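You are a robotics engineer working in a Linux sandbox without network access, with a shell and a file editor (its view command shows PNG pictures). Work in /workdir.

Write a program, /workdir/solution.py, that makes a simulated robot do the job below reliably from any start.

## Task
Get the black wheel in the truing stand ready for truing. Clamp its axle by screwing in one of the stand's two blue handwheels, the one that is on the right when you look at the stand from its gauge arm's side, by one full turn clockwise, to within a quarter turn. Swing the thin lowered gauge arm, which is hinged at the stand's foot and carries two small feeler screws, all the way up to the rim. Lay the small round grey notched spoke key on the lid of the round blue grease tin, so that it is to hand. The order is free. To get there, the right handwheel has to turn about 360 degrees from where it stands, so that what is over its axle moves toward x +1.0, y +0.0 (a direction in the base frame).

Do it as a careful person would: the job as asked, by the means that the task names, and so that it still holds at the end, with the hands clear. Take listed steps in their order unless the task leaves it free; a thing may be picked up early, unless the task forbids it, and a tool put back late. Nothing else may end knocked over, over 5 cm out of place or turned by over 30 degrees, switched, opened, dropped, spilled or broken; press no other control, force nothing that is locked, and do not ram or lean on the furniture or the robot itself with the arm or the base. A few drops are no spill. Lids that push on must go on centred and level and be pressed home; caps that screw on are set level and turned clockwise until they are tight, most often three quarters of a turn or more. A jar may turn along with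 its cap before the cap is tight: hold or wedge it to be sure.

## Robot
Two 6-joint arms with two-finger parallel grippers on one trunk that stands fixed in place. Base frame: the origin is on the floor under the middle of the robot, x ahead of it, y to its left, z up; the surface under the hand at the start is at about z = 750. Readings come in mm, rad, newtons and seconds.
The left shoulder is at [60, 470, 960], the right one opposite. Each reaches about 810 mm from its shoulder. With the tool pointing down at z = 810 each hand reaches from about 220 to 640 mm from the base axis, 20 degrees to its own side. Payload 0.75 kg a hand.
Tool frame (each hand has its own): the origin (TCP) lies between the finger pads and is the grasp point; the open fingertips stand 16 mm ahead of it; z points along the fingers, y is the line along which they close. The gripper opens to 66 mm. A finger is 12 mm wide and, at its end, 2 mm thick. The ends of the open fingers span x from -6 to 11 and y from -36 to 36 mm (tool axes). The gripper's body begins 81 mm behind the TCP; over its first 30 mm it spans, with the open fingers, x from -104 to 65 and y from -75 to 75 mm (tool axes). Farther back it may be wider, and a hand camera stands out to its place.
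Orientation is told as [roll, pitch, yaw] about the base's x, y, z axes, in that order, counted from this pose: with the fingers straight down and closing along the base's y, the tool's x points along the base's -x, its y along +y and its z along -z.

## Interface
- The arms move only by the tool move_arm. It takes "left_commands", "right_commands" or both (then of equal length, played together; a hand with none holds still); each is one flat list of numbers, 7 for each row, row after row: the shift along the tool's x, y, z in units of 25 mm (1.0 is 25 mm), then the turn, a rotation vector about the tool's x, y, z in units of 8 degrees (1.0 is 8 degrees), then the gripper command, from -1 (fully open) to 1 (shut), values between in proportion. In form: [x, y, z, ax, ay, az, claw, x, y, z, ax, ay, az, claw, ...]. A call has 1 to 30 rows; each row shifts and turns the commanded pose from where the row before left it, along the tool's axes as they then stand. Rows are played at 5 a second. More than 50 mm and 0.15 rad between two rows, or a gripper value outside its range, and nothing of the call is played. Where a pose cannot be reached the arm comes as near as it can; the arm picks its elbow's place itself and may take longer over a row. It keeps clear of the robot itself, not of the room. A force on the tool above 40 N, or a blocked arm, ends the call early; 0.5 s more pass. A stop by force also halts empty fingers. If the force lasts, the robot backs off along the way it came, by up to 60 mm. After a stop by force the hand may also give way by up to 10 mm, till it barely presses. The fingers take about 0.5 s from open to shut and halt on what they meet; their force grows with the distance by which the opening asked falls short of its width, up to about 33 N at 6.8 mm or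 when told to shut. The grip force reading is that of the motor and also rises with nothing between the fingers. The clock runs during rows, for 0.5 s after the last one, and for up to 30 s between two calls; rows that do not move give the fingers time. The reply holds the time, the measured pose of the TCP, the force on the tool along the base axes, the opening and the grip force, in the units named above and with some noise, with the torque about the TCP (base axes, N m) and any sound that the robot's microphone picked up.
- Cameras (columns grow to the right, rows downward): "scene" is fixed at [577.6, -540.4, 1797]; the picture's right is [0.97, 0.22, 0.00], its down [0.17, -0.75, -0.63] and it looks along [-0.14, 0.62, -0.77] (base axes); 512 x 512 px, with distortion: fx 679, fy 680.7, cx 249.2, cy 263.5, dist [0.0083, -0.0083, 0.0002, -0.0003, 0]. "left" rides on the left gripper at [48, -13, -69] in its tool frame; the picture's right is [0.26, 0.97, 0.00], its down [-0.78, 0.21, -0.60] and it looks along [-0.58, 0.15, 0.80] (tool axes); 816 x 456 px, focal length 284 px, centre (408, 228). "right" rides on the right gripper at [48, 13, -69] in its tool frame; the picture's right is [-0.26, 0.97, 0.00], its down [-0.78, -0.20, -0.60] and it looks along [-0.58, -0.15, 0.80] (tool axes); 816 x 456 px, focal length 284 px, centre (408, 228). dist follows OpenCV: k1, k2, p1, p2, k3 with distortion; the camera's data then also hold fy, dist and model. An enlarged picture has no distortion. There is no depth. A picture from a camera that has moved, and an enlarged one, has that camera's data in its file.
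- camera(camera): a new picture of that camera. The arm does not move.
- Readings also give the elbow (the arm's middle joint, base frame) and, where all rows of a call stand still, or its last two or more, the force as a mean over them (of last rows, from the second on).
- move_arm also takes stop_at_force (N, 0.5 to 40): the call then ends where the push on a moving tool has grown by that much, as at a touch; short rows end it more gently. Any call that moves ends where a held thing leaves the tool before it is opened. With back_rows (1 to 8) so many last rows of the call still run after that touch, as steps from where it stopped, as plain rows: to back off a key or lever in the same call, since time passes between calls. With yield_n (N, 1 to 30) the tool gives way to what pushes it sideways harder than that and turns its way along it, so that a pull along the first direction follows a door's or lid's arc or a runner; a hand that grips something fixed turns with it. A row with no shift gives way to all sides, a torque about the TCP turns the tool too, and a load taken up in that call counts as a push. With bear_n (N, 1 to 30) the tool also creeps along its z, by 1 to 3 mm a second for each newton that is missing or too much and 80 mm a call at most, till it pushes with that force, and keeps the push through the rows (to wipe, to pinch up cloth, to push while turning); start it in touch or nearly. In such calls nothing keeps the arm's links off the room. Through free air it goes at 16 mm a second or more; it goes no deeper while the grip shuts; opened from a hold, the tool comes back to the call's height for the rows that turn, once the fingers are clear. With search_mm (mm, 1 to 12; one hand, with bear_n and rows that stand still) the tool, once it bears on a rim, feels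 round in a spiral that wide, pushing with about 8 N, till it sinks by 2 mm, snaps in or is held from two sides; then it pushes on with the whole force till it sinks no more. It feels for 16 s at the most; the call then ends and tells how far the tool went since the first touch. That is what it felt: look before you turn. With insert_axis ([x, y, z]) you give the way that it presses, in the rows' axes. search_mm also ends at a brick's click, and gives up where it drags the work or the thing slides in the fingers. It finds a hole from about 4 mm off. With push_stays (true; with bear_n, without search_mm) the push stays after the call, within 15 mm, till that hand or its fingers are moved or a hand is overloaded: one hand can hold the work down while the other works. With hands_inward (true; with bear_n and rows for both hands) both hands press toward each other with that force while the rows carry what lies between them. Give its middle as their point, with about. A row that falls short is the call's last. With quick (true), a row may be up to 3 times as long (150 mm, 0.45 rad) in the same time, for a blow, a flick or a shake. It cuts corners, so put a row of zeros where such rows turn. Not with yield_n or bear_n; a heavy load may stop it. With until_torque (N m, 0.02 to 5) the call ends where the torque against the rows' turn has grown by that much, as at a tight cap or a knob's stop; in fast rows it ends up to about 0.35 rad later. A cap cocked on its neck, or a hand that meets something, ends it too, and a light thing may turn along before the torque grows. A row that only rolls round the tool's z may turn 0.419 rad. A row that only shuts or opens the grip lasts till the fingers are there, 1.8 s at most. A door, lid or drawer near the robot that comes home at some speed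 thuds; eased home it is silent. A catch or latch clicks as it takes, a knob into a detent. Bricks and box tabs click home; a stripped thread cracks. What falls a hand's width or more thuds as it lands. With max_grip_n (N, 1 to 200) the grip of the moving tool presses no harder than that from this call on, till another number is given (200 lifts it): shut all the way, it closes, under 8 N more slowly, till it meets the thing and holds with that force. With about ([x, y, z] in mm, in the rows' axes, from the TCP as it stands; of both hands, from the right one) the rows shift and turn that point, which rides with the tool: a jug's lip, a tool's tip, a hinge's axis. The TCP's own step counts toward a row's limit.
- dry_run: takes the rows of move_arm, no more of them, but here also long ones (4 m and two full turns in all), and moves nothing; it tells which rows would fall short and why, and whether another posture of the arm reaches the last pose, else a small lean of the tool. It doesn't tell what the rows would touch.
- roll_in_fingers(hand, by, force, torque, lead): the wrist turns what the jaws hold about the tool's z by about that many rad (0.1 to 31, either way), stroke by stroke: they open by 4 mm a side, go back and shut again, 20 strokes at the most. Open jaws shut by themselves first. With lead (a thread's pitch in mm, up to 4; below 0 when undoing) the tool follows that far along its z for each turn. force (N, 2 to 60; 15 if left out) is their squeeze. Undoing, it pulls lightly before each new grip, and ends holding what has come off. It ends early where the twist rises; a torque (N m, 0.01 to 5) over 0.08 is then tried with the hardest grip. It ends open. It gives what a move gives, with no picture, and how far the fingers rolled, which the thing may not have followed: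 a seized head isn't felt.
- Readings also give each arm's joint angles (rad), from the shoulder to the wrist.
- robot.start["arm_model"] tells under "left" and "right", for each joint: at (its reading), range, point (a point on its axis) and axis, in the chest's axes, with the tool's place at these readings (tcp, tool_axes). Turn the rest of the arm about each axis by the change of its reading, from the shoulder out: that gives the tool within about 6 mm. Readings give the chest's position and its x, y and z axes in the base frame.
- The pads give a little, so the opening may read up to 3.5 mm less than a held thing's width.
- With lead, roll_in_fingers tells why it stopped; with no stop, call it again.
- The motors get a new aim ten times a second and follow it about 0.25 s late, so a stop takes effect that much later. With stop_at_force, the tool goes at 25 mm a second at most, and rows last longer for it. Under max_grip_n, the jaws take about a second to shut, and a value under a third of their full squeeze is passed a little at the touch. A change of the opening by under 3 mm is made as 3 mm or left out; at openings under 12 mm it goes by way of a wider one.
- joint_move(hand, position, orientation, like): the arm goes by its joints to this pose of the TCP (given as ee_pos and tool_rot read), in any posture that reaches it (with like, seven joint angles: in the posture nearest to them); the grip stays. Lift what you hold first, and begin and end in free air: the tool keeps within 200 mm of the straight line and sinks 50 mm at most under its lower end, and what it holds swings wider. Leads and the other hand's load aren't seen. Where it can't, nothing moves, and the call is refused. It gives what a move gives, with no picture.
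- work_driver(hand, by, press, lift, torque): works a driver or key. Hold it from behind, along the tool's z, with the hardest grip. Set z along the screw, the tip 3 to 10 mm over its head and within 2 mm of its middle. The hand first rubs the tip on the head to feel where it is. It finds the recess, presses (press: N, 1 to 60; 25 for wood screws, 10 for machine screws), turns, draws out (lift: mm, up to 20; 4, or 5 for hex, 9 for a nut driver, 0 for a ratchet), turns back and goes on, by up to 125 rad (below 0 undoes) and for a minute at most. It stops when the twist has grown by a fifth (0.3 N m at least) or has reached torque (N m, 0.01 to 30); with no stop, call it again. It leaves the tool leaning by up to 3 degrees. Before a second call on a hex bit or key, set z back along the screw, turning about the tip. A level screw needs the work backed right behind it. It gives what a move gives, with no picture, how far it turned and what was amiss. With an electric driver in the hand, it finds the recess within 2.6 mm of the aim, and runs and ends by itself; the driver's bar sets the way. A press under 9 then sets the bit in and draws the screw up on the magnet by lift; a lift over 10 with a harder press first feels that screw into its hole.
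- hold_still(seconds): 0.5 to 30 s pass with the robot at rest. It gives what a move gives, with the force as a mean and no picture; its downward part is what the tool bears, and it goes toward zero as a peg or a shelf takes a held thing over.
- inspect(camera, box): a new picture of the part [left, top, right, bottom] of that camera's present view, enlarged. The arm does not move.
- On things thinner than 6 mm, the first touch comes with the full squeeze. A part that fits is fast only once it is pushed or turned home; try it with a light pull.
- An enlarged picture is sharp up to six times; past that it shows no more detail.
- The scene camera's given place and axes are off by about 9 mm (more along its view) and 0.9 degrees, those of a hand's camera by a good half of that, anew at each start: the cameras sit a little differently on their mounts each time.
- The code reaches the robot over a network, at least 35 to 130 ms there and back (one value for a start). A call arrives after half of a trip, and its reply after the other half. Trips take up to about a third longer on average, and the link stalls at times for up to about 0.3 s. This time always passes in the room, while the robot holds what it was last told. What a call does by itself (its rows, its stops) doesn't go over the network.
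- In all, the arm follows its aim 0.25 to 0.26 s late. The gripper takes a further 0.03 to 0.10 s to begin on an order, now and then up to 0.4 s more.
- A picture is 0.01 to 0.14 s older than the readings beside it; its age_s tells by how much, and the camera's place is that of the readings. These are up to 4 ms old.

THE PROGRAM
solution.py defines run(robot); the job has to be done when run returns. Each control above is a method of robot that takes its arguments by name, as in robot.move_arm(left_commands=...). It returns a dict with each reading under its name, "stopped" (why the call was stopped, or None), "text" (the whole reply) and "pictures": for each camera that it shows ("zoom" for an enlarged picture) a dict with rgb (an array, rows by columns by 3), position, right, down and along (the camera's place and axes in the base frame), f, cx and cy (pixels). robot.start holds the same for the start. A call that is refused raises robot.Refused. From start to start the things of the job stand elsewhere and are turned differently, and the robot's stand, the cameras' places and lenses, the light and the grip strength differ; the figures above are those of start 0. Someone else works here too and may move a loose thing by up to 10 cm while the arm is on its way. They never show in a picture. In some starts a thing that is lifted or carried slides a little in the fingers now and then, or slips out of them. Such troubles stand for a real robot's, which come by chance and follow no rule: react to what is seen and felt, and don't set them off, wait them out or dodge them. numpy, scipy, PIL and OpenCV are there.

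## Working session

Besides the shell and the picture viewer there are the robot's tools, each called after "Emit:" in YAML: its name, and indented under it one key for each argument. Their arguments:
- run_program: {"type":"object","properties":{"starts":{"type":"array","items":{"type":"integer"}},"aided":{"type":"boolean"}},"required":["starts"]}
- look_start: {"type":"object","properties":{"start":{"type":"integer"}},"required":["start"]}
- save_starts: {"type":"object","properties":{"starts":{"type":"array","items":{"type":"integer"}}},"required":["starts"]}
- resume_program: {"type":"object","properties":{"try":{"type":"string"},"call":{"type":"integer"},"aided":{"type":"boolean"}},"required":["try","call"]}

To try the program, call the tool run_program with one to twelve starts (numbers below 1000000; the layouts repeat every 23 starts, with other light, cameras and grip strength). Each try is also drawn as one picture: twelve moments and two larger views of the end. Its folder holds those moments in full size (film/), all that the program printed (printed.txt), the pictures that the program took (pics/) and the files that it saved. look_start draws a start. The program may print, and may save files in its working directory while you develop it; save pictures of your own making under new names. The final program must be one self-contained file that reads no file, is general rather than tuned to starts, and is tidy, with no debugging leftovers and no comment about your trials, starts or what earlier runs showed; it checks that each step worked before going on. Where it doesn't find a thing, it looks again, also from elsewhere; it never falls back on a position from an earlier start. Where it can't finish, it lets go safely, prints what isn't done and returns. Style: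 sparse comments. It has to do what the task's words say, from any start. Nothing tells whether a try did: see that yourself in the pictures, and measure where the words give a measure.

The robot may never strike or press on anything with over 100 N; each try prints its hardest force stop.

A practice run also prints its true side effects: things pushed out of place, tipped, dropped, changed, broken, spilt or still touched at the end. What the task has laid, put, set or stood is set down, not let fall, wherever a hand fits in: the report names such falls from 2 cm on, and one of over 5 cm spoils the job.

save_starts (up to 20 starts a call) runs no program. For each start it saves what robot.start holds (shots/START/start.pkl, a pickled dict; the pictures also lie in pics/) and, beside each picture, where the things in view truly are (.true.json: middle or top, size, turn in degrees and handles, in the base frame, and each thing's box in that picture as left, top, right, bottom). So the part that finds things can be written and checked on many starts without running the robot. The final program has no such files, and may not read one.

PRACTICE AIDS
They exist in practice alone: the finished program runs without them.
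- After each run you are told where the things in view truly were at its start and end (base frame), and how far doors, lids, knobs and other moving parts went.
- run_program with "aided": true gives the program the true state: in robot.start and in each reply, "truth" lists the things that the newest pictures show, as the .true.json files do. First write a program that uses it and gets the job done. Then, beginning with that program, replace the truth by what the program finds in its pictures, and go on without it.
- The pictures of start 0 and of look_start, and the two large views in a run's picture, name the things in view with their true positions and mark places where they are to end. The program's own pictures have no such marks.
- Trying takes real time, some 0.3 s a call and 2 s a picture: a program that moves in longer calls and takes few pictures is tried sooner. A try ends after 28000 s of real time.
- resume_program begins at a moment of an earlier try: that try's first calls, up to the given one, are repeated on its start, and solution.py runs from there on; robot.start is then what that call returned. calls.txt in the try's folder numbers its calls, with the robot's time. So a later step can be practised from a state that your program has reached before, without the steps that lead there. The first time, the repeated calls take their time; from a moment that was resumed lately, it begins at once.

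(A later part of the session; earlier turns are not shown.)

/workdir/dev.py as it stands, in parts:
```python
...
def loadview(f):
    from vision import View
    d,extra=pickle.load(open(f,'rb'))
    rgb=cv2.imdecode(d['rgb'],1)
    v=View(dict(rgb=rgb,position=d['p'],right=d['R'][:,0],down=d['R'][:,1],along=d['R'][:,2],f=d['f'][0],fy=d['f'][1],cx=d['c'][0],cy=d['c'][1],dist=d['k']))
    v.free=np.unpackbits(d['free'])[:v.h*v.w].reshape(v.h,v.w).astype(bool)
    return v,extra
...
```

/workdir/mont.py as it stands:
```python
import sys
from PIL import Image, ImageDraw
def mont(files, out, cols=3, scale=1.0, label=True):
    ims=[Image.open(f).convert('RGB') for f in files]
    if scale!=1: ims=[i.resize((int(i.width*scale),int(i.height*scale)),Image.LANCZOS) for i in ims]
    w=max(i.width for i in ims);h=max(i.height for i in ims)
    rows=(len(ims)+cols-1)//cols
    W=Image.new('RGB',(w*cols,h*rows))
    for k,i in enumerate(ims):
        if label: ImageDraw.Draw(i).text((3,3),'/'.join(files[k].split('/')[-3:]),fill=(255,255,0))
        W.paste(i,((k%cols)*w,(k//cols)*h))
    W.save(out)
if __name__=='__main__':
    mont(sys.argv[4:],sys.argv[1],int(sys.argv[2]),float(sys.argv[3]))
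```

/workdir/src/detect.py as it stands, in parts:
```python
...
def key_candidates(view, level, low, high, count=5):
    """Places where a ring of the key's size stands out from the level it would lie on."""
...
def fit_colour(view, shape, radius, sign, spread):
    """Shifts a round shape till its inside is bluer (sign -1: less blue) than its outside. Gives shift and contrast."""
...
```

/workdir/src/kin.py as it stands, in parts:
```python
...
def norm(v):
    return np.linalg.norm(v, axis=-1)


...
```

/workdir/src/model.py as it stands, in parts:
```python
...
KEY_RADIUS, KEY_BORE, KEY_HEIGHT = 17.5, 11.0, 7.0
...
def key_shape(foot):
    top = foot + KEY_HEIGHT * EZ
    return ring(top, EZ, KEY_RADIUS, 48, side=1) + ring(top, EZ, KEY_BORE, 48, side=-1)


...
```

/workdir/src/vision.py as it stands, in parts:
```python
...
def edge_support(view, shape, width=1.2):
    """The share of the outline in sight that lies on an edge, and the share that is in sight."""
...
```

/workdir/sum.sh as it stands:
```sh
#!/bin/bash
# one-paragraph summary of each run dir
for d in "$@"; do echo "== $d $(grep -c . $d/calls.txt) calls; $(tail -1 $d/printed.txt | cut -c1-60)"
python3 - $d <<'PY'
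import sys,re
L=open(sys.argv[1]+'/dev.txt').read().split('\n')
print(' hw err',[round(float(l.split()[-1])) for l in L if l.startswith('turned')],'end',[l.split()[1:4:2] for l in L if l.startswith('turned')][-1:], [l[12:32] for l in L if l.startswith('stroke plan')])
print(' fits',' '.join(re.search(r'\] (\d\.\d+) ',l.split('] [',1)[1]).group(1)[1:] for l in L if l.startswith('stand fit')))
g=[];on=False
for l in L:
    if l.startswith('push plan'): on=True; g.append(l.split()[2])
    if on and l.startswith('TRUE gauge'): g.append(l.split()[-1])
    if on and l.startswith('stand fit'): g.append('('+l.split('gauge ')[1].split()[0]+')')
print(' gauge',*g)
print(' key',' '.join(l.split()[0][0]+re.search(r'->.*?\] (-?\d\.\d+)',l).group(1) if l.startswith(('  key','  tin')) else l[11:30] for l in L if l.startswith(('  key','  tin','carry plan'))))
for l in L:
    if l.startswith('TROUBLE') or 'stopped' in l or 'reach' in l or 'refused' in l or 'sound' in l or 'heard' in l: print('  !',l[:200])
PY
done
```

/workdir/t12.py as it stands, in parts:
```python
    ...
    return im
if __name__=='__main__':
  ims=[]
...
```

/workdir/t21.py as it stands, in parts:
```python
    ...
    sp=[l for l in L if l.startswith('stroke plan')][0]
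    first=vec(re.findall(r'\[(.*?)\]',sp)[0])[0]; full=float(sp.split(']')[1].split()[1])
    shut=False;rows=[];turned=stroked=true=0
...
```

Emit:
run_program:
  starts: [9,10,11,12,13,14,38,41]
  aided: true

```text
start 9: the program ran to its end; ended at 290 s after 154 calls; force stops 0; side effects: none; picture: runs/025_start9/film.png
truly, at the start (base frame, mm): right handwheel middle [606.0, -183.0, 1092.0], turned to -360.0 degrees (shut 2160.0, open -3240.0); gauge arm middle [462.0, -24.0, 856.0], turned to 30.2 degrees (shut 0.0, open 32.0); round spoke key middle [386.0, 96.0, 753.0], turned -4.0 degrees; blue grease tin middle [289.0, 275.0, 786.0], turned 151.0 degrees
truly, at the end (base frame, mm): right handwheel middle [616.0, -179.0, 1092.0], turned to -4.5 degrees (shut 2160.0, open -3240.0); gauge arm middle [494.0, -29.0, 920.0], turned to -1.5 degrees (shut 0.0, open 32.0); round spoke key middle [291.0, 282.0, 825.0], turned 41.0 degrees; blue grease tin middle [289.0, 275.0, 786.0], turned 151.0 degrees; right feeler screw middle [427.0, -91.0, 1026.0], turned to -0.0 degrees (shut 2160.0, open -1440.0); spoke nipple middle [423.0, -47.0, 1144.0], turned to -20.0 degrees (shut 720.0, open -900.0); spoke nipple middle [438.0, -51.0, 1184.0], turned to -270.0 degrees (shut 720.0, open -900.0); spoke nipple middle [418.0, -48.0, 1101.0], turned to -75.0 degrees (shut 720.0, open -900.0)
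truly, parts that move: right handwheel turns from 2160 (shut) to -3240 (open) degrees: -360 at the start, -360.1 to -4.5 on the way, -4.5 at the end; gauge arm turns from 0 (shut) to 32 (open) degrees: 30.2 at the start, -1.5 to 31.8 on the way, -1.5 at the end; right axle cup slides from 12 (shut) to -18 (open) mm: -2 at the start, -2 to -0 on the way, -0 at the end; wheel hub turns from 0 (shut) to 4 (open) degrees: -0.2 at the start, -0.2 to -0.2 on the way, -0.2 at the end; spare bronze wheel axle turns from 0 (shut) to 360 (open) degrees: 0.1 at the start, 0.1 to 0.1 on the way, 0.1 at the end; hub flanges turns from 0 (shut) to 4 (open) degrees: -0.2 at the start, -0.2 to -0.2 on the way, -0.2 at the end; wheel hub turns from 0 (shut) to 4 (open) degrees: 0.4 at the start, 0.4 to 0.4 on the way, 0.4 at the end; black bicycle wheel axle turns from 0 (shut) to 360 (open) degrees: 0.8 at the start, -0.2 to 0.8 on the way, -0.1 at the end
Done: the axle is clamped, the gauge arm is up and the spoke key lies on the tin.

start 10: the program ran to its end; ended at 380 s after 187 calls; force stops 0; side effects: none; picture: runs/025_start10/film.png
truly, at the start (base frame, mm): right handwheel middle [706.0, -183.0, 1092.0], turned to -360.0 degrees (shut 2160.0, open -3240.0); gauge arm middle [562.0, -24.0, 856.0], turned to 30.2 degrees (shut 0.0, open 32.0); round spoke key middle [414.0, 40.0, 753.0], turned -25.0 degrees; blue grease tin middle [458.0, 164.0, 786.0], turned -119.0 degrees
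truly, at the end (base frame, mm): right handwheel middle [711.0, -181.0, 1092.0], turned to 2.3 degrees (shut 2160.0, open -3240.0); gauge arm middle [591.0, -28.0, 919.0], turned to -1.1 degrees (shut 0.0, open 32.0); round spoke key middle [456.0, 159.0, 825.0], turned 51.0 degrees; blue grease tin middle [458.0, 164.0, 786.0], turned -119.0 degrees
truly, parts that move: right handwheel turns from 2160 (shut) to -3240 (open) degrees: -360 at the start, -360.1 to 2.3 on the way, 2.3 at the end; gauge arm turns from 0 (shut) to 32 (open) degrees: 30.2 at the start, -1.1 to 32 on the way, -1.1 at the end; right axle cup slides from 12 (shut) to -18 (open) mm: -2 at the start, -2 to 0 on the way, 0 at the end; spare bronze wheel axle turns from 0 (shut) to 360 (open) degrees: 0.1 at the start, 0 to 0.1 on the way, 0 at the end; wheel hub turns from 0 (shut) to 4 (open) degrees: -0.2 at the start, -0.2 to -0.2 on the way, -0.2 at the end; hub flanges turns from 0 (shut) to 4 (open) degrees: -0.2 at the start, -0.3 to -0.2 on the way, -0.2 at the end; wheel hub turns from 0 (shut) to 4 (open) degrees: 0.4 at the start, 0.4 to 0.4 on the way, 0.4 at the end; black bicycle wheel axle turns from 0 (shut) to 360 (open) degrees: 0.8 at the start, 0.6 to 1 on the way, 0.9 at the end
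trouble: the spoke key is not in the fingers
Done: the axle is clamped, the gauge arm is up and the spoke key lies on the tin.

start 11: the program ran to its end; ended at 312 s after 168 calls; force stops 0; side effects: none; picture: runs/025_start11/film.png
truly, at the start (base frame, mm): right handwheel middle [656.0, -133.0, 1092.0], turned to -360.0 degrees (shut 2160.0, open -3240.0); gauge arm middle [512.0, 26.0, 856.0], turned to 30.2 degrees (shut 0.0, open 32.0); round spoke key middle [236.0, 177.0, 753.0], turned -163.0 degrees; blue grease tin middle [394.0, 287.0, 786.0], turned 26.0 degrees
truly, at the end (base frame, mm): right handwheel middle [658.0, -130.0, 1092.0], turned to -1.8 degrees (shut 2160.0, open -3240.0); gauge arm middle [540.0, 23.0, 920.0], turned to -1.4 degrees (shut 0.0, open 32.0); round spoke key middle [394.0, 284.0, 825.0], turned 153.0 degrees; blue grease tin middle [394.0, 287.0, 786.0], turned 26.0 degrees
truly, parts that move: right handwheel turns from 2160 (shut) to -3240 (open) degrees: -360 at the start, -360 to -1.8 on the way, -1.8 at the end; gauge arm turns from 0 (shut) to 32 (open) degrees: 30.2 at the start, -1.4 to 31.9 on the way, -1.4 at the end; right axle cup slides from 12 (shut) to -18 (open) mm: -2 at the start, -2 to -0 on the way, -0 at the end; black bicycle wheel axle turns from 0 (shut) to 360 (open) degrees: 0.8 at the start, 0.5 to 0.8 on the way, 0.7 at the end; hub flanges turns from 0 (shut) to 4 (open) degrees: -0.3 at the start, -0.3 to -0.3 on the way, -0.3 at the end; wheel hub turns from 0 (shut) to 4 (open) degrees: 0.4 at the start, 0.4 to 0.4 on the way, 0.4 at the end; wheel hub turns from 0 (shut) to 4 (open) degrees: -0.2 at the start, -0.2 to -0.2 on the way, -0.2 at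 the end; hub flanges turns from 0 (shut) to 4 (open) degrees: -0.2 at the start, -0.2 to -0.2 on the way, -0.2 at the end
Done: the axle is clamped, the gauge arm is up and the spoke key lies on the tin.

start 12: the program ran to its end; ended at 264 s after 142 calls; force stops 0; side effects: none; picture: runs/025_start12/film.png
truly, at the start (base frame, mm): right handwheel middle [656.0, -133.0, 1092.0], turned to -360.0 degrees (shut 2160.0, open -3240.0); gauge arm middle [512.0, 26.0, 856.0], turned to 30.2 degrees (shut 0.0, open 32.0); round spoke key middle [241.0, 185.0, 753.0], turned 47.0 degrees; blue grease tin middle [386.0, 368.0, 786.0], turned 138.0 degrees
truly, at the end (base frame, mm): right handwheel middle [659.0, -131.0, 1092.0], turned to -3.6 degrees (shut 2160.0, open -3240.0); gauge arm middle [539.0, 22.0, 919.0], turned to -0.9 degrees (shut 0.0, open 32.0); round spoke key middle [385.0, 371.0, 825.0], turned 2.0 degrees; blue grease tin middle [386.0, 368.0, 786.0], turned 138.0 degrees
truly, parts that move: right handwheel turns from 2160 (shut) to -3240 (open) degrees: -360 at the start, -360 to -3.5 on the way, -3.6 at the end; gauge arm turns from 0 (shut) to 32 (open) degrees: 30.2 at the start, -0.9 to 31.5 on the way, -0.9 at the end; right axle cup slides from 12 (shut) to -18 (open) mm: -2 at the start, -2 to -0 on the way, -0 at the end; spare bronze wheel axle turns from 0 (shut) to 360 (open) degrees: 0.1 at the start, 0.1 to 0.1 on the way, 0.1 at the end; hub flanges turns from 0 (shut) to 4 (open) degrees: -0.2 at the start, -0.2 to -0.2 on the way, -0.2 at the end; wheel hub turns from 0 (shut) to 4 (open) degrees: -0.2 at the start, -0.2 to -0.2 on the way, -0.2 at the end; wheel hub turns from 0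 (shut) to 4 (open) degrees: 0.4 at the start, 0.4 to 0.4 on the way, 0.4 at the end; hub flanges turns from 0 (shut) to 4 (open) degrees: -0.3 at the start, -0.3 to -0.3 on the way, -0.3 at the end
Done: the axle is clamped, the gauge arm is up and the spoke key lies on the tin.

start 13: the program ran to its end; ended at 323 s after 169 calls; force stops 0; side effects: none; picture: runs/025_start13/film.png
truly, at the start (base frame, mm): right handwheel middle [656.0, -133.0, 1092.0], turned to -360.0 degrees (shut 2160.0, open -3240.0); gauge arm middle [512.0, 26.0, 856.0], turned to 30.2 degrees (shut 0.0, open 32.0); round spoke key middle [275.0, 24.0, 753.0], turned 173.0 degrees; blue grease tin middle [395.0, 278.0, 786.0], turned -7.0 degrees
truly, at the end (base frame, mm): right handwheel middle [660.0, -130.0, 1092.0], turned to -2.5 degrees (shut 2160.0, open -3240.0); gauge arm middle [541.0, 23.0, 920.0], turned to -1.7 degrees (shut 0.0, open 32.0); round spoke key middle [397.0, 279.0, 825.0], turned 102.0 degrees; blue grease tin middle [395.0, 278.0, 786.0], turned -7.0 degrees
truly, parts that move: right handwheel turns from 2160 (shut) to -3240 (open) degrees: -360 at the start, -360 to -2.5 on the way, -2.5 at the end; gauge arm turns from 0 (shut) to 32 (open) degrees: 30.2 at the start, -1.7 to 31.7 on the way, -1.7 at the end; right axle cup slides from 12 (shut) to -18 (open) mm: -2 at the start, -2 to -0 on the way, -0 at the end; wheel hub turns from 0 (shut) to 4 (open) degrees: -0.2 at the start, -0.2 to -0.2 on the way, -0.2 at the end; spare bronze wheel axle turns from 0 (shut) to 360 (open) degrees: 0.1 at the start, 0.1 to 0.1 on the way, 0.1 at the end; hub flanges turns from 0 (shut) to 4 (open) degrees: -0.2 at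 the start, -0.2 to -0.2 on the way, -0.2 at the end; hub flanges turns from 0 (shut) to 4 (open) degrees: -0.3 at the start, -0.3 to -0.3 on the way, -0.3 at the end; wheel hub turns from 0 (shut) to 4 (open) degrees: 0.4 at the start, 0.4 to 0.4 on the way, 0.4 at the end
trouble: the spoke key is not in the fingers
Done: the axle is clamped, the gauge arm is up and the spoke key lies on the tin.

start 14: the program ran to its end; ended at 334 s after 178 calls; force stops 0; side effects: none; picture: runs/025_start14/film.png
truly, at the start (base frame, mm): right handwheel middle [656.0, -83.0, 1092.0], turned to -360.0 degrees (shut 2160.0, open -3240.0); gauge arm middle [512.0, 76.0, 856.0], turned to 30.2 degrees (shut 0.0, open 32.0); round spoke key middle [312.0, 47.0, 753.0], turned 169.0 degrees; blue grease tin middle [376.0, 376.0, 786.0], turned -125.0 degrees; spoke nipple middle [534.0, -371.0, 809.0], turned to 0.0 degrees (shut 720.0, open -900.0); left handwheel middle [656.0, 210.0, 1106.0], turned to 0.0 degrees (shut 540.0, open -5400.0); left feeler screw middle [395.0, 113.0, 914.0], turned to 0.0 degrees (shut 2160.0, open -1440.0)
truly, at the end (base frame, mm): right handwheel middle [653.0, -83.0, 1092.0], turned to 2.7 degrees (shut 2160.0, open -3240.0); gauge arm middle [539.0, 73.0, 920.0], turned to -1.5 degrees (shut 0.0, open 32.0); round spoke key middle [367.0, 374.0, 825.0], turned -54.0 degrees; blue grease tin middle [376.0, 376.0, 786.0], turned -125.0 degrees; left feeler screw middle [471.0, 109.0, 1031.0], turned to 0.0 degrees (shut 2160.0, open -1440.0); spoke nipple middle [534.0, -371.0, 809.0], turned to 0.0 degrees (shut 720.0, open -900.0)
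truly, parts that move: right handwheel turns from 2160 (shut) to -3240 (open) degrees: -360 at the start, -360 to 2.7 on the way, 2.7 at the end; gauge arm turns from 0 (shut) to 32 (open) degrees: 30.2 at the start, -1.5 to 31.9 on the way, -1.5 at the end; spoke nipple turns from 720 (shut) to -900 (open) degrees: 0 at the start, 0 to 0 on the way, 0 at the end; left handwheel turns from 540 (shut) to -5400 (open) degrees: 0 at the start, 0 to 0 on the way, -0 at the end; left feeler screw turns from 2160 (shut) to -1440 (open) degrees: 0 at the start, 0 to 0 on the way, 0 at the end; spoke nipple turns from 720 (shut) to -900 (open) degrees: 0 at the start, 0 to 0 on the way, 0 at the end; spoke nipple turns from 720 (shut) to -900 (open) degrees: 0 at the start, 0 to 0 on the way, 0 at the end; right axle cup slides from 12 (shut) to -18 (open) mm: -2 at the start, -2 to 0 on the way, 0 at the end
Done: the axle is clamped, the gauge arm is up and the spoke key lies on the tin.

start 38: the program ran to its end; ended at 311 s after 157 calls; force stops 0; side effects: none; picture: runs/025_start38/film.png
truly, at the start (base frame, mm): right handwheel middle [406.0, -593.0, 1092.0], turned to -360.0 degrees (shut 2160.0, open -3240.0); gauge arm middle [416.0, -379.0, 856.0], turned to 30.2 degrees (shut 0.0, open 32.0); round spoke key middle [372.0, -310.0, 753.0], turned 157.0 degrees; blue grease tin middle [554.0, -107.0, 786.0], turned -121.0 degrees; spoke nipple middle [379.0, -376.0, 1186.0], turned to -270.0 degrees (shut 720.0, open -900.0); spoke nipple middle [372.0, -362.0, 1146.0], turned to -20.0 degrees (shut 720.0, open -900.0); spoke nipple middle [397.0, -392.0, 1222.0], turned to -60.0 degrees (shut 720.0, open -900.0); spoke nipple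 middle [366.0, -359.0, 1103.0], turned to -75.0 degrees (shut 720.0, open -900.0); spoke nipple middle [373.0, -358.0, 1060.0], turned to -220.0 degrees (shut 720.0, open -900.0); black bicycle wheel middle [504.0, -494.0, 1098.0], turned 44.0 degrees; black bicycle wheel axle middle [504.0, -494.0, 1098.0], turned to 0.8 degrees (shut 0.0, open 360.0); hub flanges middle [504.0, -494.0, 1098.0], turned to -0.3 degrees (shut 0.0, open 4.0); wheel hub middle [504.0, -494.0, 1098.0], turned to 0.4 degrees (shut 0.0, open 4.0); right feeler screw middle [293.0, -337.0, 910.0], turned to -0.0 degrees (shut 2160.0, open -1440.0); left feeler screw middle [359.0, -270.0, 914.0], turned to 0.0 degrees (shut 2160.0, open -1440.0); left axle cup middle [560.0, -439.0, 1102.0], slid to 0.0 (shut 3.0, open -30.0)
truly, at the end (base frame, mm): right handwheel middle [407.0, -592.0, 1092.0], turned to -0.0 degrees (shut 2160.0, open -3240.0); gauge arm middle [432.0, -399.0, 918.0], turned to -0.3 degrees (shut 0.0, open 32.0); round spoke key middle [558.0, -114.0, 825.0], turned -113.0 degrees; blue grease tin middle [554.0, -107.0, 786.0], turned -121.0 degrees; spoke nipple middle [380.0, -377.0, 1189.0], turned to -270.0 degrees (shut 720.0, open -900.0); spoke nipple middle [372.0, -362.0, 1149.0], turned to -20.0 degrees (shut 720.0, open -900.0); spoke nipple middle [398.0, -393.0, 1225.0], turned to -60.0 degrees (shut 720.0, open -900.0); spoke nipple middle [367.0, -359.0, 1106.0], turned to -75.0 degrees (shut 720.0, open -900.0); spoke nipple middle [372.0, -357.0, 1063.0], turned to -220.0 degrees (shut 720.0, open -900.0); right feeler screw middle [339.0, -391.0, 1023.0], turned to -0.0 degrees (shut 2160.0, open -1440.0); left feeler screw middle [406.0, -324.0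, 1027.0], turned to 0.0 degrees (shut 2160.0, open -1440.0); black bicycle wheel middle [504.0, -494.0, 1098.0], turned 64.0 degrees; black bicycle wheel axle middle [504.0, -494.0, 1098.0], turned to 1.5 degrees (shut 0.0, open 360.0); hub flanges middle [504.0, -494.0, 1098.0], turned to -0.3 degrees (shut 0.0, open 4.0); wheel hub middle [504.0, -494.0, 1098.0], turned to 0.4 degrees (shut 0.0, open 4.0); right axle cup middle [449.0, -550.0, 1095.0], slid to -0.0 (shut 12.0, open -18.0)
truly, parts that move: right handwheel turns from 2160 (shut) to -3240 (open) degrees: -360 at the start, -360 to -0 on the way, -0 at the end; gauge arm turns from 0 (shut) to 32 (open) degrees: 30.2 at the start, -0.3 to 31.6 on the way, -0.3 at the end; spoke nipple turns from 720 (shut) to -900 (open) degrees: -270 at the start, -270 to -270 on the way, -270 at the end; spoke nipple turns from 720 (shut) to -900 (open) degrees: -20 at the start, -20 to -20 on the way, -20 at the end; spoke nipple turns from 720 (shut) to -900 (open) degrees: -60 at the start, -60 to -60 on the way, -60 at the end; spoke nipple turns from 720 (shut) to -900 (open) degrees: -75 at the start, -75 to -75 on the way, -75 at the end; spoke nipple turns from 720 (shut) to -900 (open) degrees: -220 at the start, -220 to -220 on the way, -220 at the end; black bicycle wheel axle turns from 0 (shut) to 360 (open) degrees: 0.8 at the start, 0.8 to 1.5 on the way, 1.5 at the end
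Done: the axle is clamped, the gauge arm is up and the spoke key lies on the tin.

start 41: the program ran to its end; ended at 320 s after 168 calls; force stops 0; side effects: none; picture: runs/025_start41/film.png
truly, at the start (base frame, mm): right handwheel middle [406.0, -523.0, 1092.0], turned to -360.0 degrees (shut 2160.0, open -3240.0); gauge arm middle [416.0, -308.0, 856.0], turned to 30.2 degrees (shut 0.0, open 32.0); round spoke key middle [319.0, -176.0, 753.0], turned 15.0 degrees; blue grease tin middle [532.0, -28.0, 786.0], turned 76.0 degrees; thick cardboard core middle [275.0, -572.0, 787.0], turned -135.0 degrees; spoke nipple middle [157.0, -651.0, 805.0], turned to 0.0 degrees (shut 720.0, open -900.0); right feeler screw middle [293.0, -266.0, 910.0], turned to -0.0 degrees (shut 2160.0, open -1440.0); spoke nipple middle [196.0, -670.0, 809.0], turned to 0.0 degrees (shut 720.0, open -900.0); spoke nipple middle [229.0, -697.0, 807.0], turned to 0.0 degrees (shut 720.0, open -900.0); black seat pin middle [318.0, -655.0, 760.0], turned 91.0 degrees; spoke nipple middle [448.0, -355.0, 926.0], turned to -55.0 degrees (shut 720.0, open -900.0); spoke nipple middle [256.0, -731.0, 813.0], turned to 0.0 degrees (shut 720.0, open -900.0); spoke nipple middle [475.0, -385.0, 911.0], turned to -30.0 degrees (shut 720.0, open -900.0); wrapped pink chain guard middle [333.0, -708.0, 813.0], turned -170.0 degrees; right axle cup middle [448.0, -480.0, 1095.0], slid to -2.0 (shut 12.0, open -18.0); left feeler screw middle [359.0, -200.0, 914.0], turned to 0.0 degrees (shut 2160.0, open -1440.0)
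truly, at the end (base frame, mm): right handwheel middle [408.0, -523.0, 1092.0], turned to 0.3 degrees (shut 2160.0, open -3240.0); gauge arm middle [433.0, -331.0, 920.0], turned to -1.6 degrees (shut 0.0, open 32.0); round spoke key middle [534.0, -30.0, 825.0], turned 91.0 degrees; blue grease tin middle [532.0, -28.0, 786.0], turned 76.0 degrees; thick cardboard core middle [275.0, -572.0, 787.0], turned -135.0 degrees; spoke nipple middle [157.0, -651.0, 805.0], turned to 0.0 degrees (shut 720.0, open -900.0); spoke nipple middle [196.0, -670.0, 809.0], turned to 0.0 degrees (shut 720.0, open -900.0); right feeler screw middle [342.0, -326.0, 1026.0], turned to -0.0 degrees (shut 2160.0, open -1440.0); spoke nipple middle [229.0, -697.0, 807.0], turned to 0.0 degrees (shut 720.0, open -900.0); spoke nipple middle [447.0, -355.0, 927.0], turned to -55.0 degrees (shut 720.0, open -900.0); black seat pin middle [318.0, -655.0, 760.0], turned 91.0 degrees; spoke nipple middle [256.0, -731.0, 813.0], turned to 0.0 degrees (shut 720.0, open -900.0); spoke nipple middle [474.0, -385.0, 911.0], turned to -30.0 degrees (shut 720.0, open -900.0); wrapped pink chain guard middle [333.0, -708.0, 813.0], turned -170.0 degrees; right axle cup middle [450.0, -480.0, 1095.0], slid to 0.0 (shut 12.0, open -18.0); spoke nipple middle [507.0, -413.0, 905.0], turned to -240.0 degrees (shut 720.0, open -900.0)
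truly, parts that move: right handwheel turns from 2160 (shut) to -3240 (open) degrees: -360 at the start, -360.4 to 0.3 on the way, 0.3 at the end; gauge arm turns from 0 (shut) to 32 (open) degrees: 30.2 at the start, -1.6 to 31.6 on the way, -1.6 at the end; spoke nipple turns from 720 (shut) to -900 (open) degrees: 0 at the start, 0 to 0 on the way, 0 at the end; right feeler screw turns from 2160 (shut) to -1440 (open) degrees: -0 at the start, -0 to -0 on the way, -0 at the end; spoke nipple turns from 720 (shut) to -900 (open) degrees: 0 at the start, 0 to 0 on the way, 0 at the end; spoke nipple turns from 720 (shut) to -900 (open) degrees: 0 at the start, 0 to 0 on the way, 0 at the end; spoke nipple turns from 720 (shut) to -900 (open) degrees: -55 at the start, -55 to -55 on the way, -55 at the end; spoke nipple turns from 720 (shut) to -900 (open) degrees: 0 at the start, 0 to 0 on the way, 0 at the end
Done: the axle is clamped, the gauge arm is up and the spoke key lies on the tin.
```

```bash
cd /workdir; ./sum.sh runs/025_start* | grep -v fits; for s in 10 13; do grep -B26 -A1 "TROUBLE" runs/025_start$s/dev.txt | grep -v "^view\|route\|arrived" | cut -c1-150; echo; done
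```

```text
== runs/025_start10 187 calls; Done: the axle is clamped, the gauge arm is up and the spoke
 hw err [-7, -5, -1, -4, 0, 0, 0, 1] end [['362.62', '362.3']] ['[-35.   6.] 1 62.0 [']
 gauge right (32.0) (32.14) 7.4 5.3 5.2 (5.11) 1.4 -0.6 -1.1 (-1.15) right (-1.2)
 key t1.0 t0.96 k0.04 k0.64 left [210. 102.] [  k0.72 k0.61 t0.02 k0.68 left [330.  70.] [  k0.7 k0.67 t0.7 t0.96 k0.76
  ! TROUBLE the spoke key is not in the fingers
== runs/025_start11 168 calls; Done: the axle is clamped, the gauge arm is up and the spoke
 hw err [-1, -11, 5, -3, 0, -4, -2, 1] end [['358.87', '358.2']] ['[-30.   0.] 1 62.0 [']
 gauge right (31.49) (31.89) 7.1 4.6 4.5 (4.38) 0.5 -0.4 -0.6 -1.3 -1.4 (-1.41) right (-1.39)
 key t0.99 t0.97 k0.11 k0.66 left [330. 114.] [0 k0.68 k0.66 t0.89 t0.98 k0.85
== runs/025_start12 142 calls; Done: the axle is clamped, the gauge arm is up and the spoke
 hw err [0, 4, 7, 9, 8, 4] end [['356.16', '356.4']] ['[-30.   0.] 1 62.0 [']
 gauge left (31.36) (31.46) 7.8 5.0 4.7 (4.58) 0.8 -0.8 -0.9 (-1.04) left (-1.03)
 key t0.99 t0.43 k0.73 left [345. 114.] [0 k0.74 k0.71 t0.89 t0.99 k0.86
== runs/025_start13 169 calls; Done: the axle is clamped, the gauge arm is up and the spoke
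 hw err [-2, 4, 10, 1, 1, 4, -3] end [['357.04', '357.5']] ['[-35.   0.] 1 62.0 [']
 gauge right (31.27) (31.59) 7.6 5.7 5.2 5.1 (5.04) 0.8 -1.5 -1.7 (-1.68) right (-1.67)
 key t1.0 t0.75 k0.14 k0.45 left [315.  90.] [  k0.6 k0.62 t0.7 k0.0 k0.48 left [ 30. 114.] [1 k0.44 k0.5 t0.94 t0.99 k0.91
  ! TROUBLE the spoke key is not in the fingers
== runs/025_start14 178 calls; Done: the axle is clamped, the gauge arm is up and the spoke
 hw err [-2, -4, 3, -2, 0, -1, 1, 0] end [['362.03', '362.7']] ['[-35.   6.] 1 62.0 [']
 gauge right (31.56) (31.81) 8.1 6.1 5.4 5.3 (5.14) 0.7 -1.3 -1.5 (-1.58) left (-1.63)
 key t0.99 t0.68 k0.0 k0.62 left [300.  90.] [  k0.63 k0.48 left [315.  80.] [  k0.62 k0.6 t0.82 t0.94 k0.79
== runs/025_start38 157 calls; Done: the axle is clamped, the gauge arm is up and the spoke
 hw err [3, -2, -10, -1, -3, -2, 2] end [['361.41', '360.0']] ['[25.  0.] 1 62.0 [ 0']
 gauge right (31.39) (31.54) 6.5 6.0 5.4 5.3 (5.17) 0.6 -0.2 -0.3 (-0.34) right (-0.39)
 key t0.98 t0.01 k0.6 right [ 90. 124.] [ k0.66 k0.61 t0.85 t0.99 k0.87
== runs/025_start41 168 calls; Done: the axle is clamped, the gauge arm is up and the spoke
 hw err [-3, -2, 6, 3, 0, -2, -1] end [['359.96', '360.3']] ['[20.  0.] -1 62.0 [ ']
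 gauge right (31.1) (30.96) 8.8 8.0 (7.7) 0.3 -1.1 -1.6 (-1.6) right (-1.63)
 key t0.97 t0.0 k0.69 right [ 75. 114.] [ k0.67 k0.8 right [120. 114.] [ k0.69 k0.64 t0.93 t0.99 k0.9
== runs/025_start9 154 calls; Done: the axle is clamped, the gauge arm is up and the spoke
 hw err [0, 0, 5, -3, 5, -6, -3] end [['355.59', '355.5']] ['[-20.   0.] 1 62.0 [']
 gauge left (30.84) (31.66) 8.4 5.9 5.5 (5.43) 1.3 -0.4 -1.0 -1.5 (-1.5) left (-1.53)
 key t0.99 t0.36 k0.62 left [240.  90.] [  k0.55 k0.46 t0.79 t0.99 k0.9
  key [455.1 171.3 818.4] -> [448.3 158.5 832.3] 0.04 [4.]
  key [449.8  90.  750. ] -> [414.4  46.9 752.2] 0.64 [16. 64.  8.  5. 30.  5.]
carry plan left [210. 102.] [ 1.   0.8  1.1 -0.2  1.3 -1.6]
    l 301.4 [392.2  30.5 843. ] lag [ 3.  9. 10.  1. -3.  6.] F [-12.  18.  -0.] w 66.0  
    l 303.6 [398.3  37.1 833.8] lag [ 2. 10.  9.  3. -2.  6.] F [-12.  20.   0.] w 66.0  
  key [414.4  46.9 752.2] -> [409.4  46.4 749.8] 0.72 [72. 72.  3.  5.  4.  4.]
    l 305.2 [400.7  42.2 787.5] lag [ 2. 11. -8.  3.  7.  0.] F [ 3. -6.  4.] w 52.0  
TRUE round spoke key [415.0, 18.0, 754.0]
      off [-0.1  0.7 -2.8] [0.3 0.2 0.2]
  key [409.4  46.4 749.8] -> [414.   23.1 749.5] 0.61 [10. 61.  4.  8.  6.  3.]
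    l 306.6 [410.5  19.7 771.9] lag [-2. 14. -2. -2.  5.  5.] F [-13.  22.   3.] w 52.0  
TRUE round spoke key [419.0, -37.0, 753.0]
      off [ 0.5 -1.1 -1.7] [0.1 0.  0.3]
    l 307.5 [410.5  19.7 774.8] lag [ -2.  58. -13.   0.  11.   4.] F [ 13. -19.  -7.] w 52.0  
      off [ 0.5 -1.1  1.2] [-0.1  0.   0.1]
    l 308.7 [409.3  21.4 764.7] lag [ -2.   2. -15.   0.  19.  -7.] F [ 4. -8. 12.] w 52.8  
      off [-0.7  0.6  1.1] [ 0.4  0.2 -0.2]
    l 309.4 [409.7  20.7 765.9] lag [-1. 28.  2.  3.  1. -3.] F [-11.  15.   0.] w 52.0  
    l 310.6 [410.7  19.4 767.8] lag [-1. 28. -5.  3.  3. -3.] F [-4.  5.  0.] w 0.0  
    l 311.8 [406.5  17.8 789.7] lag [ -2.  60. -15.   1.   2.  -8.] F [ 12. -16.  -6.] w 0.0  
      off [ 1.  -0.4 -0.4] [ 0.1 -0.  -0.2]
TROUBLE the spoke key is not in the fingers
    l 313.1 [396.4   9.  852. ] lag [-2. 59. -0.  1.  2.  4.] F [-1.  2. -8.] w 0.0  

  key [397.7 282.3 812.4] -> [333.  225.5 819.4] 0.14 [ 0. 14.]
  key [276.5  38.5 750. ] -> [277.1  21.7 752.1] 0.45 [ 2. 45. 21.  7.  4.  5.]
carry plan left [315.  90.] [ 1.1  0.6  1.4 -0.   1.1  0.3]
    l 255.8 [279.1  19.7 835.8] lag [-4.  9. 11.  4.  6.  5.] F [-7. 16.  2.] w 66.0  
  key [277.1  21.7 752.1] -> [274.4  20.5 750.6] 0.6 [60. 60.  5. 11.  5. 10.]
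    l 257.4 [276.5  19.6 789.4] lag [-4.  7. -2. -0.  4. -1.] F [ 3. -4.  5.] w 51.9  
TRUE round spoke key [253.0, 0.0, 754.0]
      off [-0.   1.3 -2.2] [ 0.3 -0.1 -0.1]
  key [274.4  20.5 750.6] -> [255.4   1.9 750.3] 0.62 [ 7. 62.  5.  3.  4.]
    l 258.8 [259.2  -0.1 773.7] lag [-6.  9.  8. -3.  8. -2.] F [-6. 16.  4.] w 51.9  
TRUE round spoke key [234.0, -21.0, 753.0]
      off [ 1.7  0.1 -0.6] [ 0.1 -0.1  0. ]
    l 259.8 [257.2  -0.4 764.9] lag [-5.  6. -7. -3. 12. -2.] F [ 2. -1. 10.] w 51.7  
      off [-0.3 -0.2  0.6] [0. 0. 0.]
    l 260.6 [257.2  -0.4 765. ] lag [ 0. 26.  6.  0.  0. -3.] F [-2.  4. -1.] w 51.9  
    l 261.9 [257.   -0.8 765.2] lag [-0. 26.  5.  3.  0. -5.] F [-2.  3.  0.] w 6.6  
TRUE round spoke key [246.0, -6.0, 754.0]
    l 263.3 [257.3  -0.1 791.5] lag [ 0. 49.  7.  2. -5. -6.] F [ 4. -8. -8.] w 6.6  
TRUE round spoke key [247.0, -6.0, 780.0]
      off [-0.2  0.1  0.2] [-0.2 -0.2 -0.1]
TROUBLE the spoke key is not in the fingers
    l 264.5 [257.7   0.4 792.1] lag [ 1. 48.  5. -2.  0.  4.] F [ 1. -4. -8.] w 30.6  
```

```bash
cd /workdir && cat dev.py | head -70; F=$(grep -B1 "^  key" runs/025_start13/dev.txt | grep ^view | awk '{printf "runs/025_start13/v%02d_key.jpg ", $2}'); python3 mont.py o.png 3 0.6 $F
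```

```text
import sys,json,pickle,glob,os
sys.path.insert(0,'/workdir/src')
import numpy as np, cv2
from PIL import Image
np.set_printoptions(precision=2,suppress=True,linewidth=200)
def loadpic(f):
    p=json.load(open(f.replace('.png','.json')))
    p={k:(np.array(v) if isinstance(v,list) else v) for k,v in p.items()}
    p['rgb']=np.array(Image.open(f).convert('RGB')); return p
def truth(i):
    i=i%23
    T={}
    for c in ['scene','left','right']:
        for t in json.load(open(f'/workdir/shots/{i}/pics/000_{c}.true.json'))['things']: T.setdefault(t['name'],t)
    h=T['right handwheel']; a=np.array(h['axis']); yaw=0. if abs(a[0])<.1 else -np.pi/4
    v=np.array([-np.sin(yaw),np.cos(yaw),0])
    c=np.array(h['centre'])+139.6*v; c[2]=1098.4
    return dict(c=c,yaw=yaw,key=np.array(T['round spoke key']['centre']),tin=np.array(T['blue grease tin']['centre']),keyyaw=T['round spoke key']['yaw'])
def start(i): return pickle.load(open(f'/workdir/shots/{i}/start.pkl','rb'))
def grid(ims,out,cols=3):
    h=max(i.shape[0] for i in ims);w=max(i.shape[1] for i in ims);rows=(len(ims)+cols-1)//cols
    W=np.zeros((h*rows,w*cols,3),np.uint8)
    for k,i in enumerate(ims):
        if i.ndim==2: i=np.dstack([i]*3)
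        W[k//cols*h:k//cols*h+i.shape[0],k%cols*w:k%cols*w+i.shape[1]]=i
    Image.fromarray(W).save(out)
def draw(view,shape,col=(0,255,0),im=None,k=1):
    from vision import image_outline
    if im is None: im=cv2.resize(view.rgb,None,fx=k,fy=k,interpolation=cv2.INTER_CUBIC)
    _,uv,n,w=image_outline(view,shape)
    for p,q in zip(uv,n):
        if np.abs(p).max()>3000: continue
        t=np.array([-q[1],q[0]])*2; p=(p+.5)*k-.5
        cv2.line(im,tuple(((p-t)*16).astype(int)),tuple(((p+t)*16).astype(int)),col,1,cv2.LINE_AA,4)
    return im
def joint_fit(items,g,keys,widths=(5,4,3,2,2,1.5,1.5,1,1),gs=3.):
    """items: dicts view, make(g,x)->shape, x, sigma"""
    from vision import image_outline,edge_strength
    g=dict(g); g0=dict(g); K=len(keys)
    for width in widths:
        N=K+sum(len(i['x']) for i in items); H=np.zeros((N,N)); b=np.zeros(N); o=K
        for it in items:
            v=it['view']; x=it['x']; P,uv,n,w=image_outline(v,it['make'](g,x)); w=w*v.sees(uv)
            def col(gg,xx,e):
                P2=image_outline(v,it['make'](gg,xx))[1]
                if len(P2)!=len(uv): return np.zeros(len(uv))
                d=((P2-uv)*n).sum(1)/e
                return np.where(np.abs(P2-uv).max(1)<1,d,0)
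            J=np.zeros((len(uv),N))
            for k,key in enumerate(keys): J[:,k]=col({**g,key:g[key]+1e-3},x,1e-3)
            for k in range(len(x)):
                e=it['sigma'][k]*1e-4; xx=x.copy(); xx[k]+=e; J[:,o+k]=col(g,xx,e)
            wd=width*it.get('k',1)
            off,st=edge_strength(v,uv,n,int(2.5*wd)+1); be=st*np.exp(-.5*(off/wd)**2); tot=be.sum(1); sh=be@off/(tot+1e-6)
            ww=w*tot/(tot+.6)/(1+wd**2)
            H+=J.T@(J*ww[:,None]); b+=J.T@(ww*sh)
            s=np.array(it['sigma'])**-2.; H[o:o+len(x),o:o+len(x)]+=np.diag(s); b[o:o+len(x)]+=s*(it.setdefault('x0',x.copy())-x); o+=len(x)
        H[:K,:K]+=np.eye(K)/gs**2; b[:K]+=np.array([g0[k]-g[k] for k in keys])/gs**2
        d=np.linalg.solve(H,b); o=K
        for k,key in enumerate(keys): g[key]+=d[k]
        for it in items: it['x']=it['x']+d[o:o+len(it['x'])]; o+=len(it['x'])
    sd=np.sqrt(np.diag(np.linalg.inv(H))[:K])
    print({k:(round(float(g[k]),1),round(float(s),2)) for k,s in zip(keys,sd)})
    return g
def loadview(f):
    from vision import View
    d,extra=pickle.load(open(f,'rb'))
    rgb=cv2.imdecode(d['rgb'],1)
    v=View(dict(rgb=rgb,position=d['p'],right=d['R'][:,0],down=d['R'][:,1],along=d['R'][:,2],f=d['f'][0],fy=d['f'][1],cx=d['c'][0],cy=d['c'][1],dist=d['k']))
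    v.free=np.unpackbits(d['free'])[:v.h*v.w].reshape(v.h,v.w).astype(bool)
```

View /workdir/o.png

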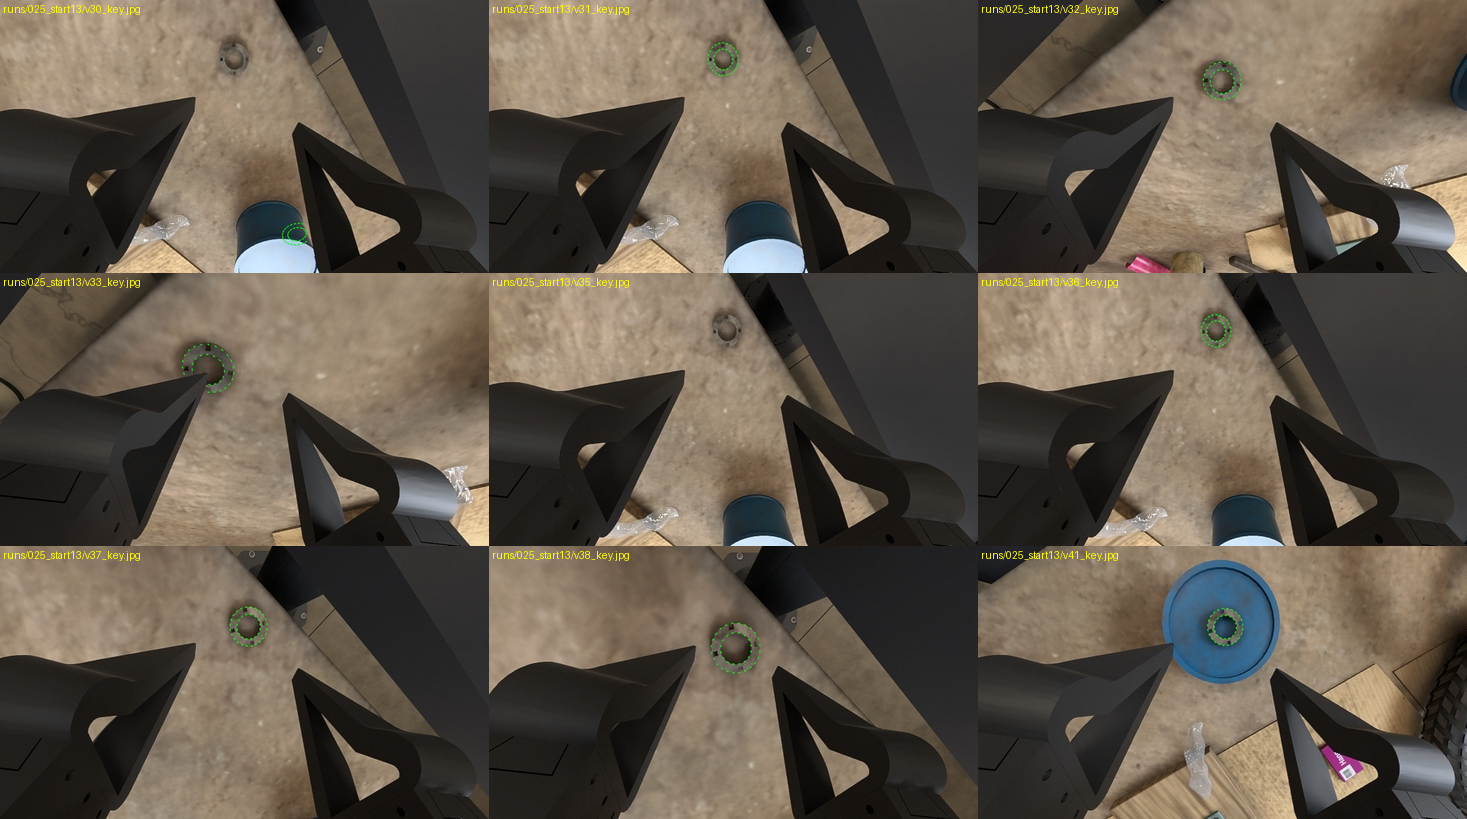

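```bash
cd /workdir && cat > t22.py <<'EOF'
from dev import *
import re, detect
from detect import *
from multiprocessing import Pool
def vec(s): return np.array([float(x) for x in s.replace(',',' ').split()])
items=[]
for d in sorted(glob.glob('runs/02[0-9]_start*')):
    if not os.path.exists(d+'/dev.txt'): continue
    key=None
    for l in open(d+'/dev.txt'):
        if l.startswith('TRUE round'): key=vec(re.findall(r'\[(.*?)\]',l)[0])
        if l.startswith('view') and l.split()[2]=='key' and key is not None: items.append(('%s/v%02d_key.pkl'%(d,int(l.split()[1])),key))
def work(it):
    f,key=it; v,e=loadview(f); near=e['near']; out=[]
    reach=170 if near[2]<790 else 50
    for foot in [near]+[c for c,_ in key_candidates(v,near[2],near[:2]-reach,near[:2]+reach)]:
        sign=-0.5 if foot[2]>790 else 1
        row=[]
        for k in (1,2,3):
            sh,s=fit_colour(v,key_shape(foot),KEY_RADIUS,sign*k,3)
            p=foot+sh
            row+= [s*(abs(sh[2])<30), edge_support(v,key_shape(p))[0], float(norm((p-key)[:2])<22 and abs(p[2]-key[2])<35)]
        out.append(row)
    return f,near[2]>790,np.array(out)
if __name__=='__main__':
    R=Pool(8).map(work,items); pickle.dump(R,open('/tmp/keyfits.pkl','wb'))
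    for lidv in (False,True):
      for k in range(3):
        for name,sc in (('col',lambda a:a[:,3*k]),('edge',lambda a:a[:,3*k+1]),('mix',lambda a:.7*a[:,3*k]+.3*a[:,3*k+1]),('geo',lambda a:np.sqrt(np.maximum(a[:,3*k],0)*a[:,3*k+1]))):
            T=[(sc(a)*a[:,3*k+2]).max() for f,l,a in R if l==lidv and a[:,2::3].any()]
            F=[(sc(a)*(1-a[:,3*k+2])).max() for f,l,a in R if l==lidv]
            print(lidv,k+1,name,len(T),np.sort(T)[:6],np.sort(F)[-6:])
EOF
nproc; time python3 t22.py
```

```text
2
False 1 col 88 [0.44 0.45 0.46 0.48 0.48 0.5 ] [0.32 0.33 0.34 0.35 0.37 0.4 ]
False 1 edge 88 [0.27 0.36 0.36 0.36 0.37 0.37] [0.23 0.25 0.26 0.26 0.27 0.44]
False 1 mix 88 [0.42 0.44 0.44 0.44 0.47 0.47] [0.28 0.3  0.33 0.33 0.35 0.35]
False 1 geo 88 [0.4  0.41 0.42 0.43 0.43 0.44] [0.23 0.27 0.3  0.31 0.32 0.37]
False 2 col 88 [0.59 0.64 0.65 0.66 0.68 0.7 ] [0.4  0.41 0.43 0.46 0.48 0.48]
False 2 edge 88 [0.27 0.34 0.35 0.36 0.37 0.37] [0.22 0.23 0.24 0.25 0.29 0.44]
False 2 mix 88 [0.53 0.57 0.58 0.58 0.6  0.61] [0.35 0.36 0.36 0.41 0.41 0.41]
False 2 geo 88 [0.46 0.48 0.5  0.51 0.51 0.53] [0.25 0.28 0.3  0.34 0.34 0.41]
False 3 col 88 [0.66 0.72 0.74 0.76 0.77 0.82] [0.48 0.49 0.49 0.51 0.54 0.56]
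False 3 edge 88 [0.31 0.34 0.35 0.35 0.36 0.36] [0.21 0.22 0.22 0.24 0.31 0.35]
False 3 mix 88 [0.58 0.63 0.63 0.64 0.66 0.69] [0.38 0.39 0.41 0.42 0.44 0.46]
False 3 geo 88 [0.5  0.52 0.52 0.54 0.54 0.56] [0.29 0.31 0.33 0.33 0.34 0.4 ]
True 1 col 22 [0.55 0.76 0.77 0.79 0.84 0.85] [0.14 0.14 0.15 0.16 0.17 0.21]
True 1 edge 22 [0.37 0.4  0.42 0.42 0.44 0.45] [0.14 0.15 0.15 0.16 0.16 0.18]
True 1 mix 22 [0.5  0.66 0.66 0.68 0.73 0.73] [0.14 0.15 0.15 0.15 0.16 0.2 ]
True 1 geo 22 [0.45 0.56 0.58 0.58 0.61 0.62] [0.14 0.14 0.15 0.15 0.16 0.19]
True 2 col 22 [0.81 0.91 0.93 0.96 0.96 0.96] [0.2  0.2  0.25 0.25 0.31 0.31]
True 2 edge 22 [0.32 0.39 0.39 0.4  0.4  0.41] [0.14 0.15 0.15 0.16 0.17 0.23]
True 2 mix 22 [0.69 0.73 0.78 0.79 0.8  0.8 ] [0.18 0.19 0.21 0.22 0.27 0.27]
True 2 geo 22 [0.54 0.57 0.61 0.62 0.62 0.63] [0.17 0.18 0.18 0.19 0.22 0.23]
True 3 col 22 [0.91 0.97 0.97 0.98 0.98 0.98] [0.25 0.3  0.31 0.32 0.39 0.4 ]
True 3 edge 22 [0.31 0.35 0.35 0.35 0.35 0.38] [0.13 0.13 0.15 0.15 0.16 0.19]
True 3 mix 22 [0.76 0.77 0.79 0.79 0.79 0.8 ] [0.21 0.23 0.26 0.26 0.32 0.33]
True 3 geo 22 [0.55 0.59 0.59 0.59 0.59 0.61] [0.17 0.19 0.2  0.2  0.25 0.25]
real	0m46.543s
user	1m25.793s
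sys	0m5.816s
```

```bash
cd /workdir && cat > t23.py <<'EOF'
from t22 import *
def work2(it):
    f,key=it; v,e=loadview(f)
    if e['support']<.42: return None
    foot=e['foot']+[2,-2,3]; sign=-0.5 if foot[2]>790 else 1
    return [foot+fit_colour(v,key_shape(foot),KEY_RADIUS,sign*k,3)[0]-e['foot'] for k in (1,2,2.5,3)]
if __name__=='__main__':
    R=np.array([r for r in Pool(2).map(work2,items) if r is not None]); print(R.shape); print(R.mean(0)); print(R.std(0)); print(np.abs(R).max(0))
EOF
python3 t23.py
```

```text
(110, 4, 3)
[[-0.02 -0.01  0.07]
 [-0.01 -0.07 -0.13]
 [-0.01 -0.07 -0.17]
 [ 0.01 -0.12 -0.22]]
[[0.11 0.11 0.35]
 [0.3  0.34 0.86]
 [0.42 0.51 1.23]
 [0.47 0.58 1.46]]
[[0.55 0.7  1.25]
 [1.26 2.23 2.7 ]
 [2.52 3.38 4.21]
 [2.15 4.05 4.15]]
```

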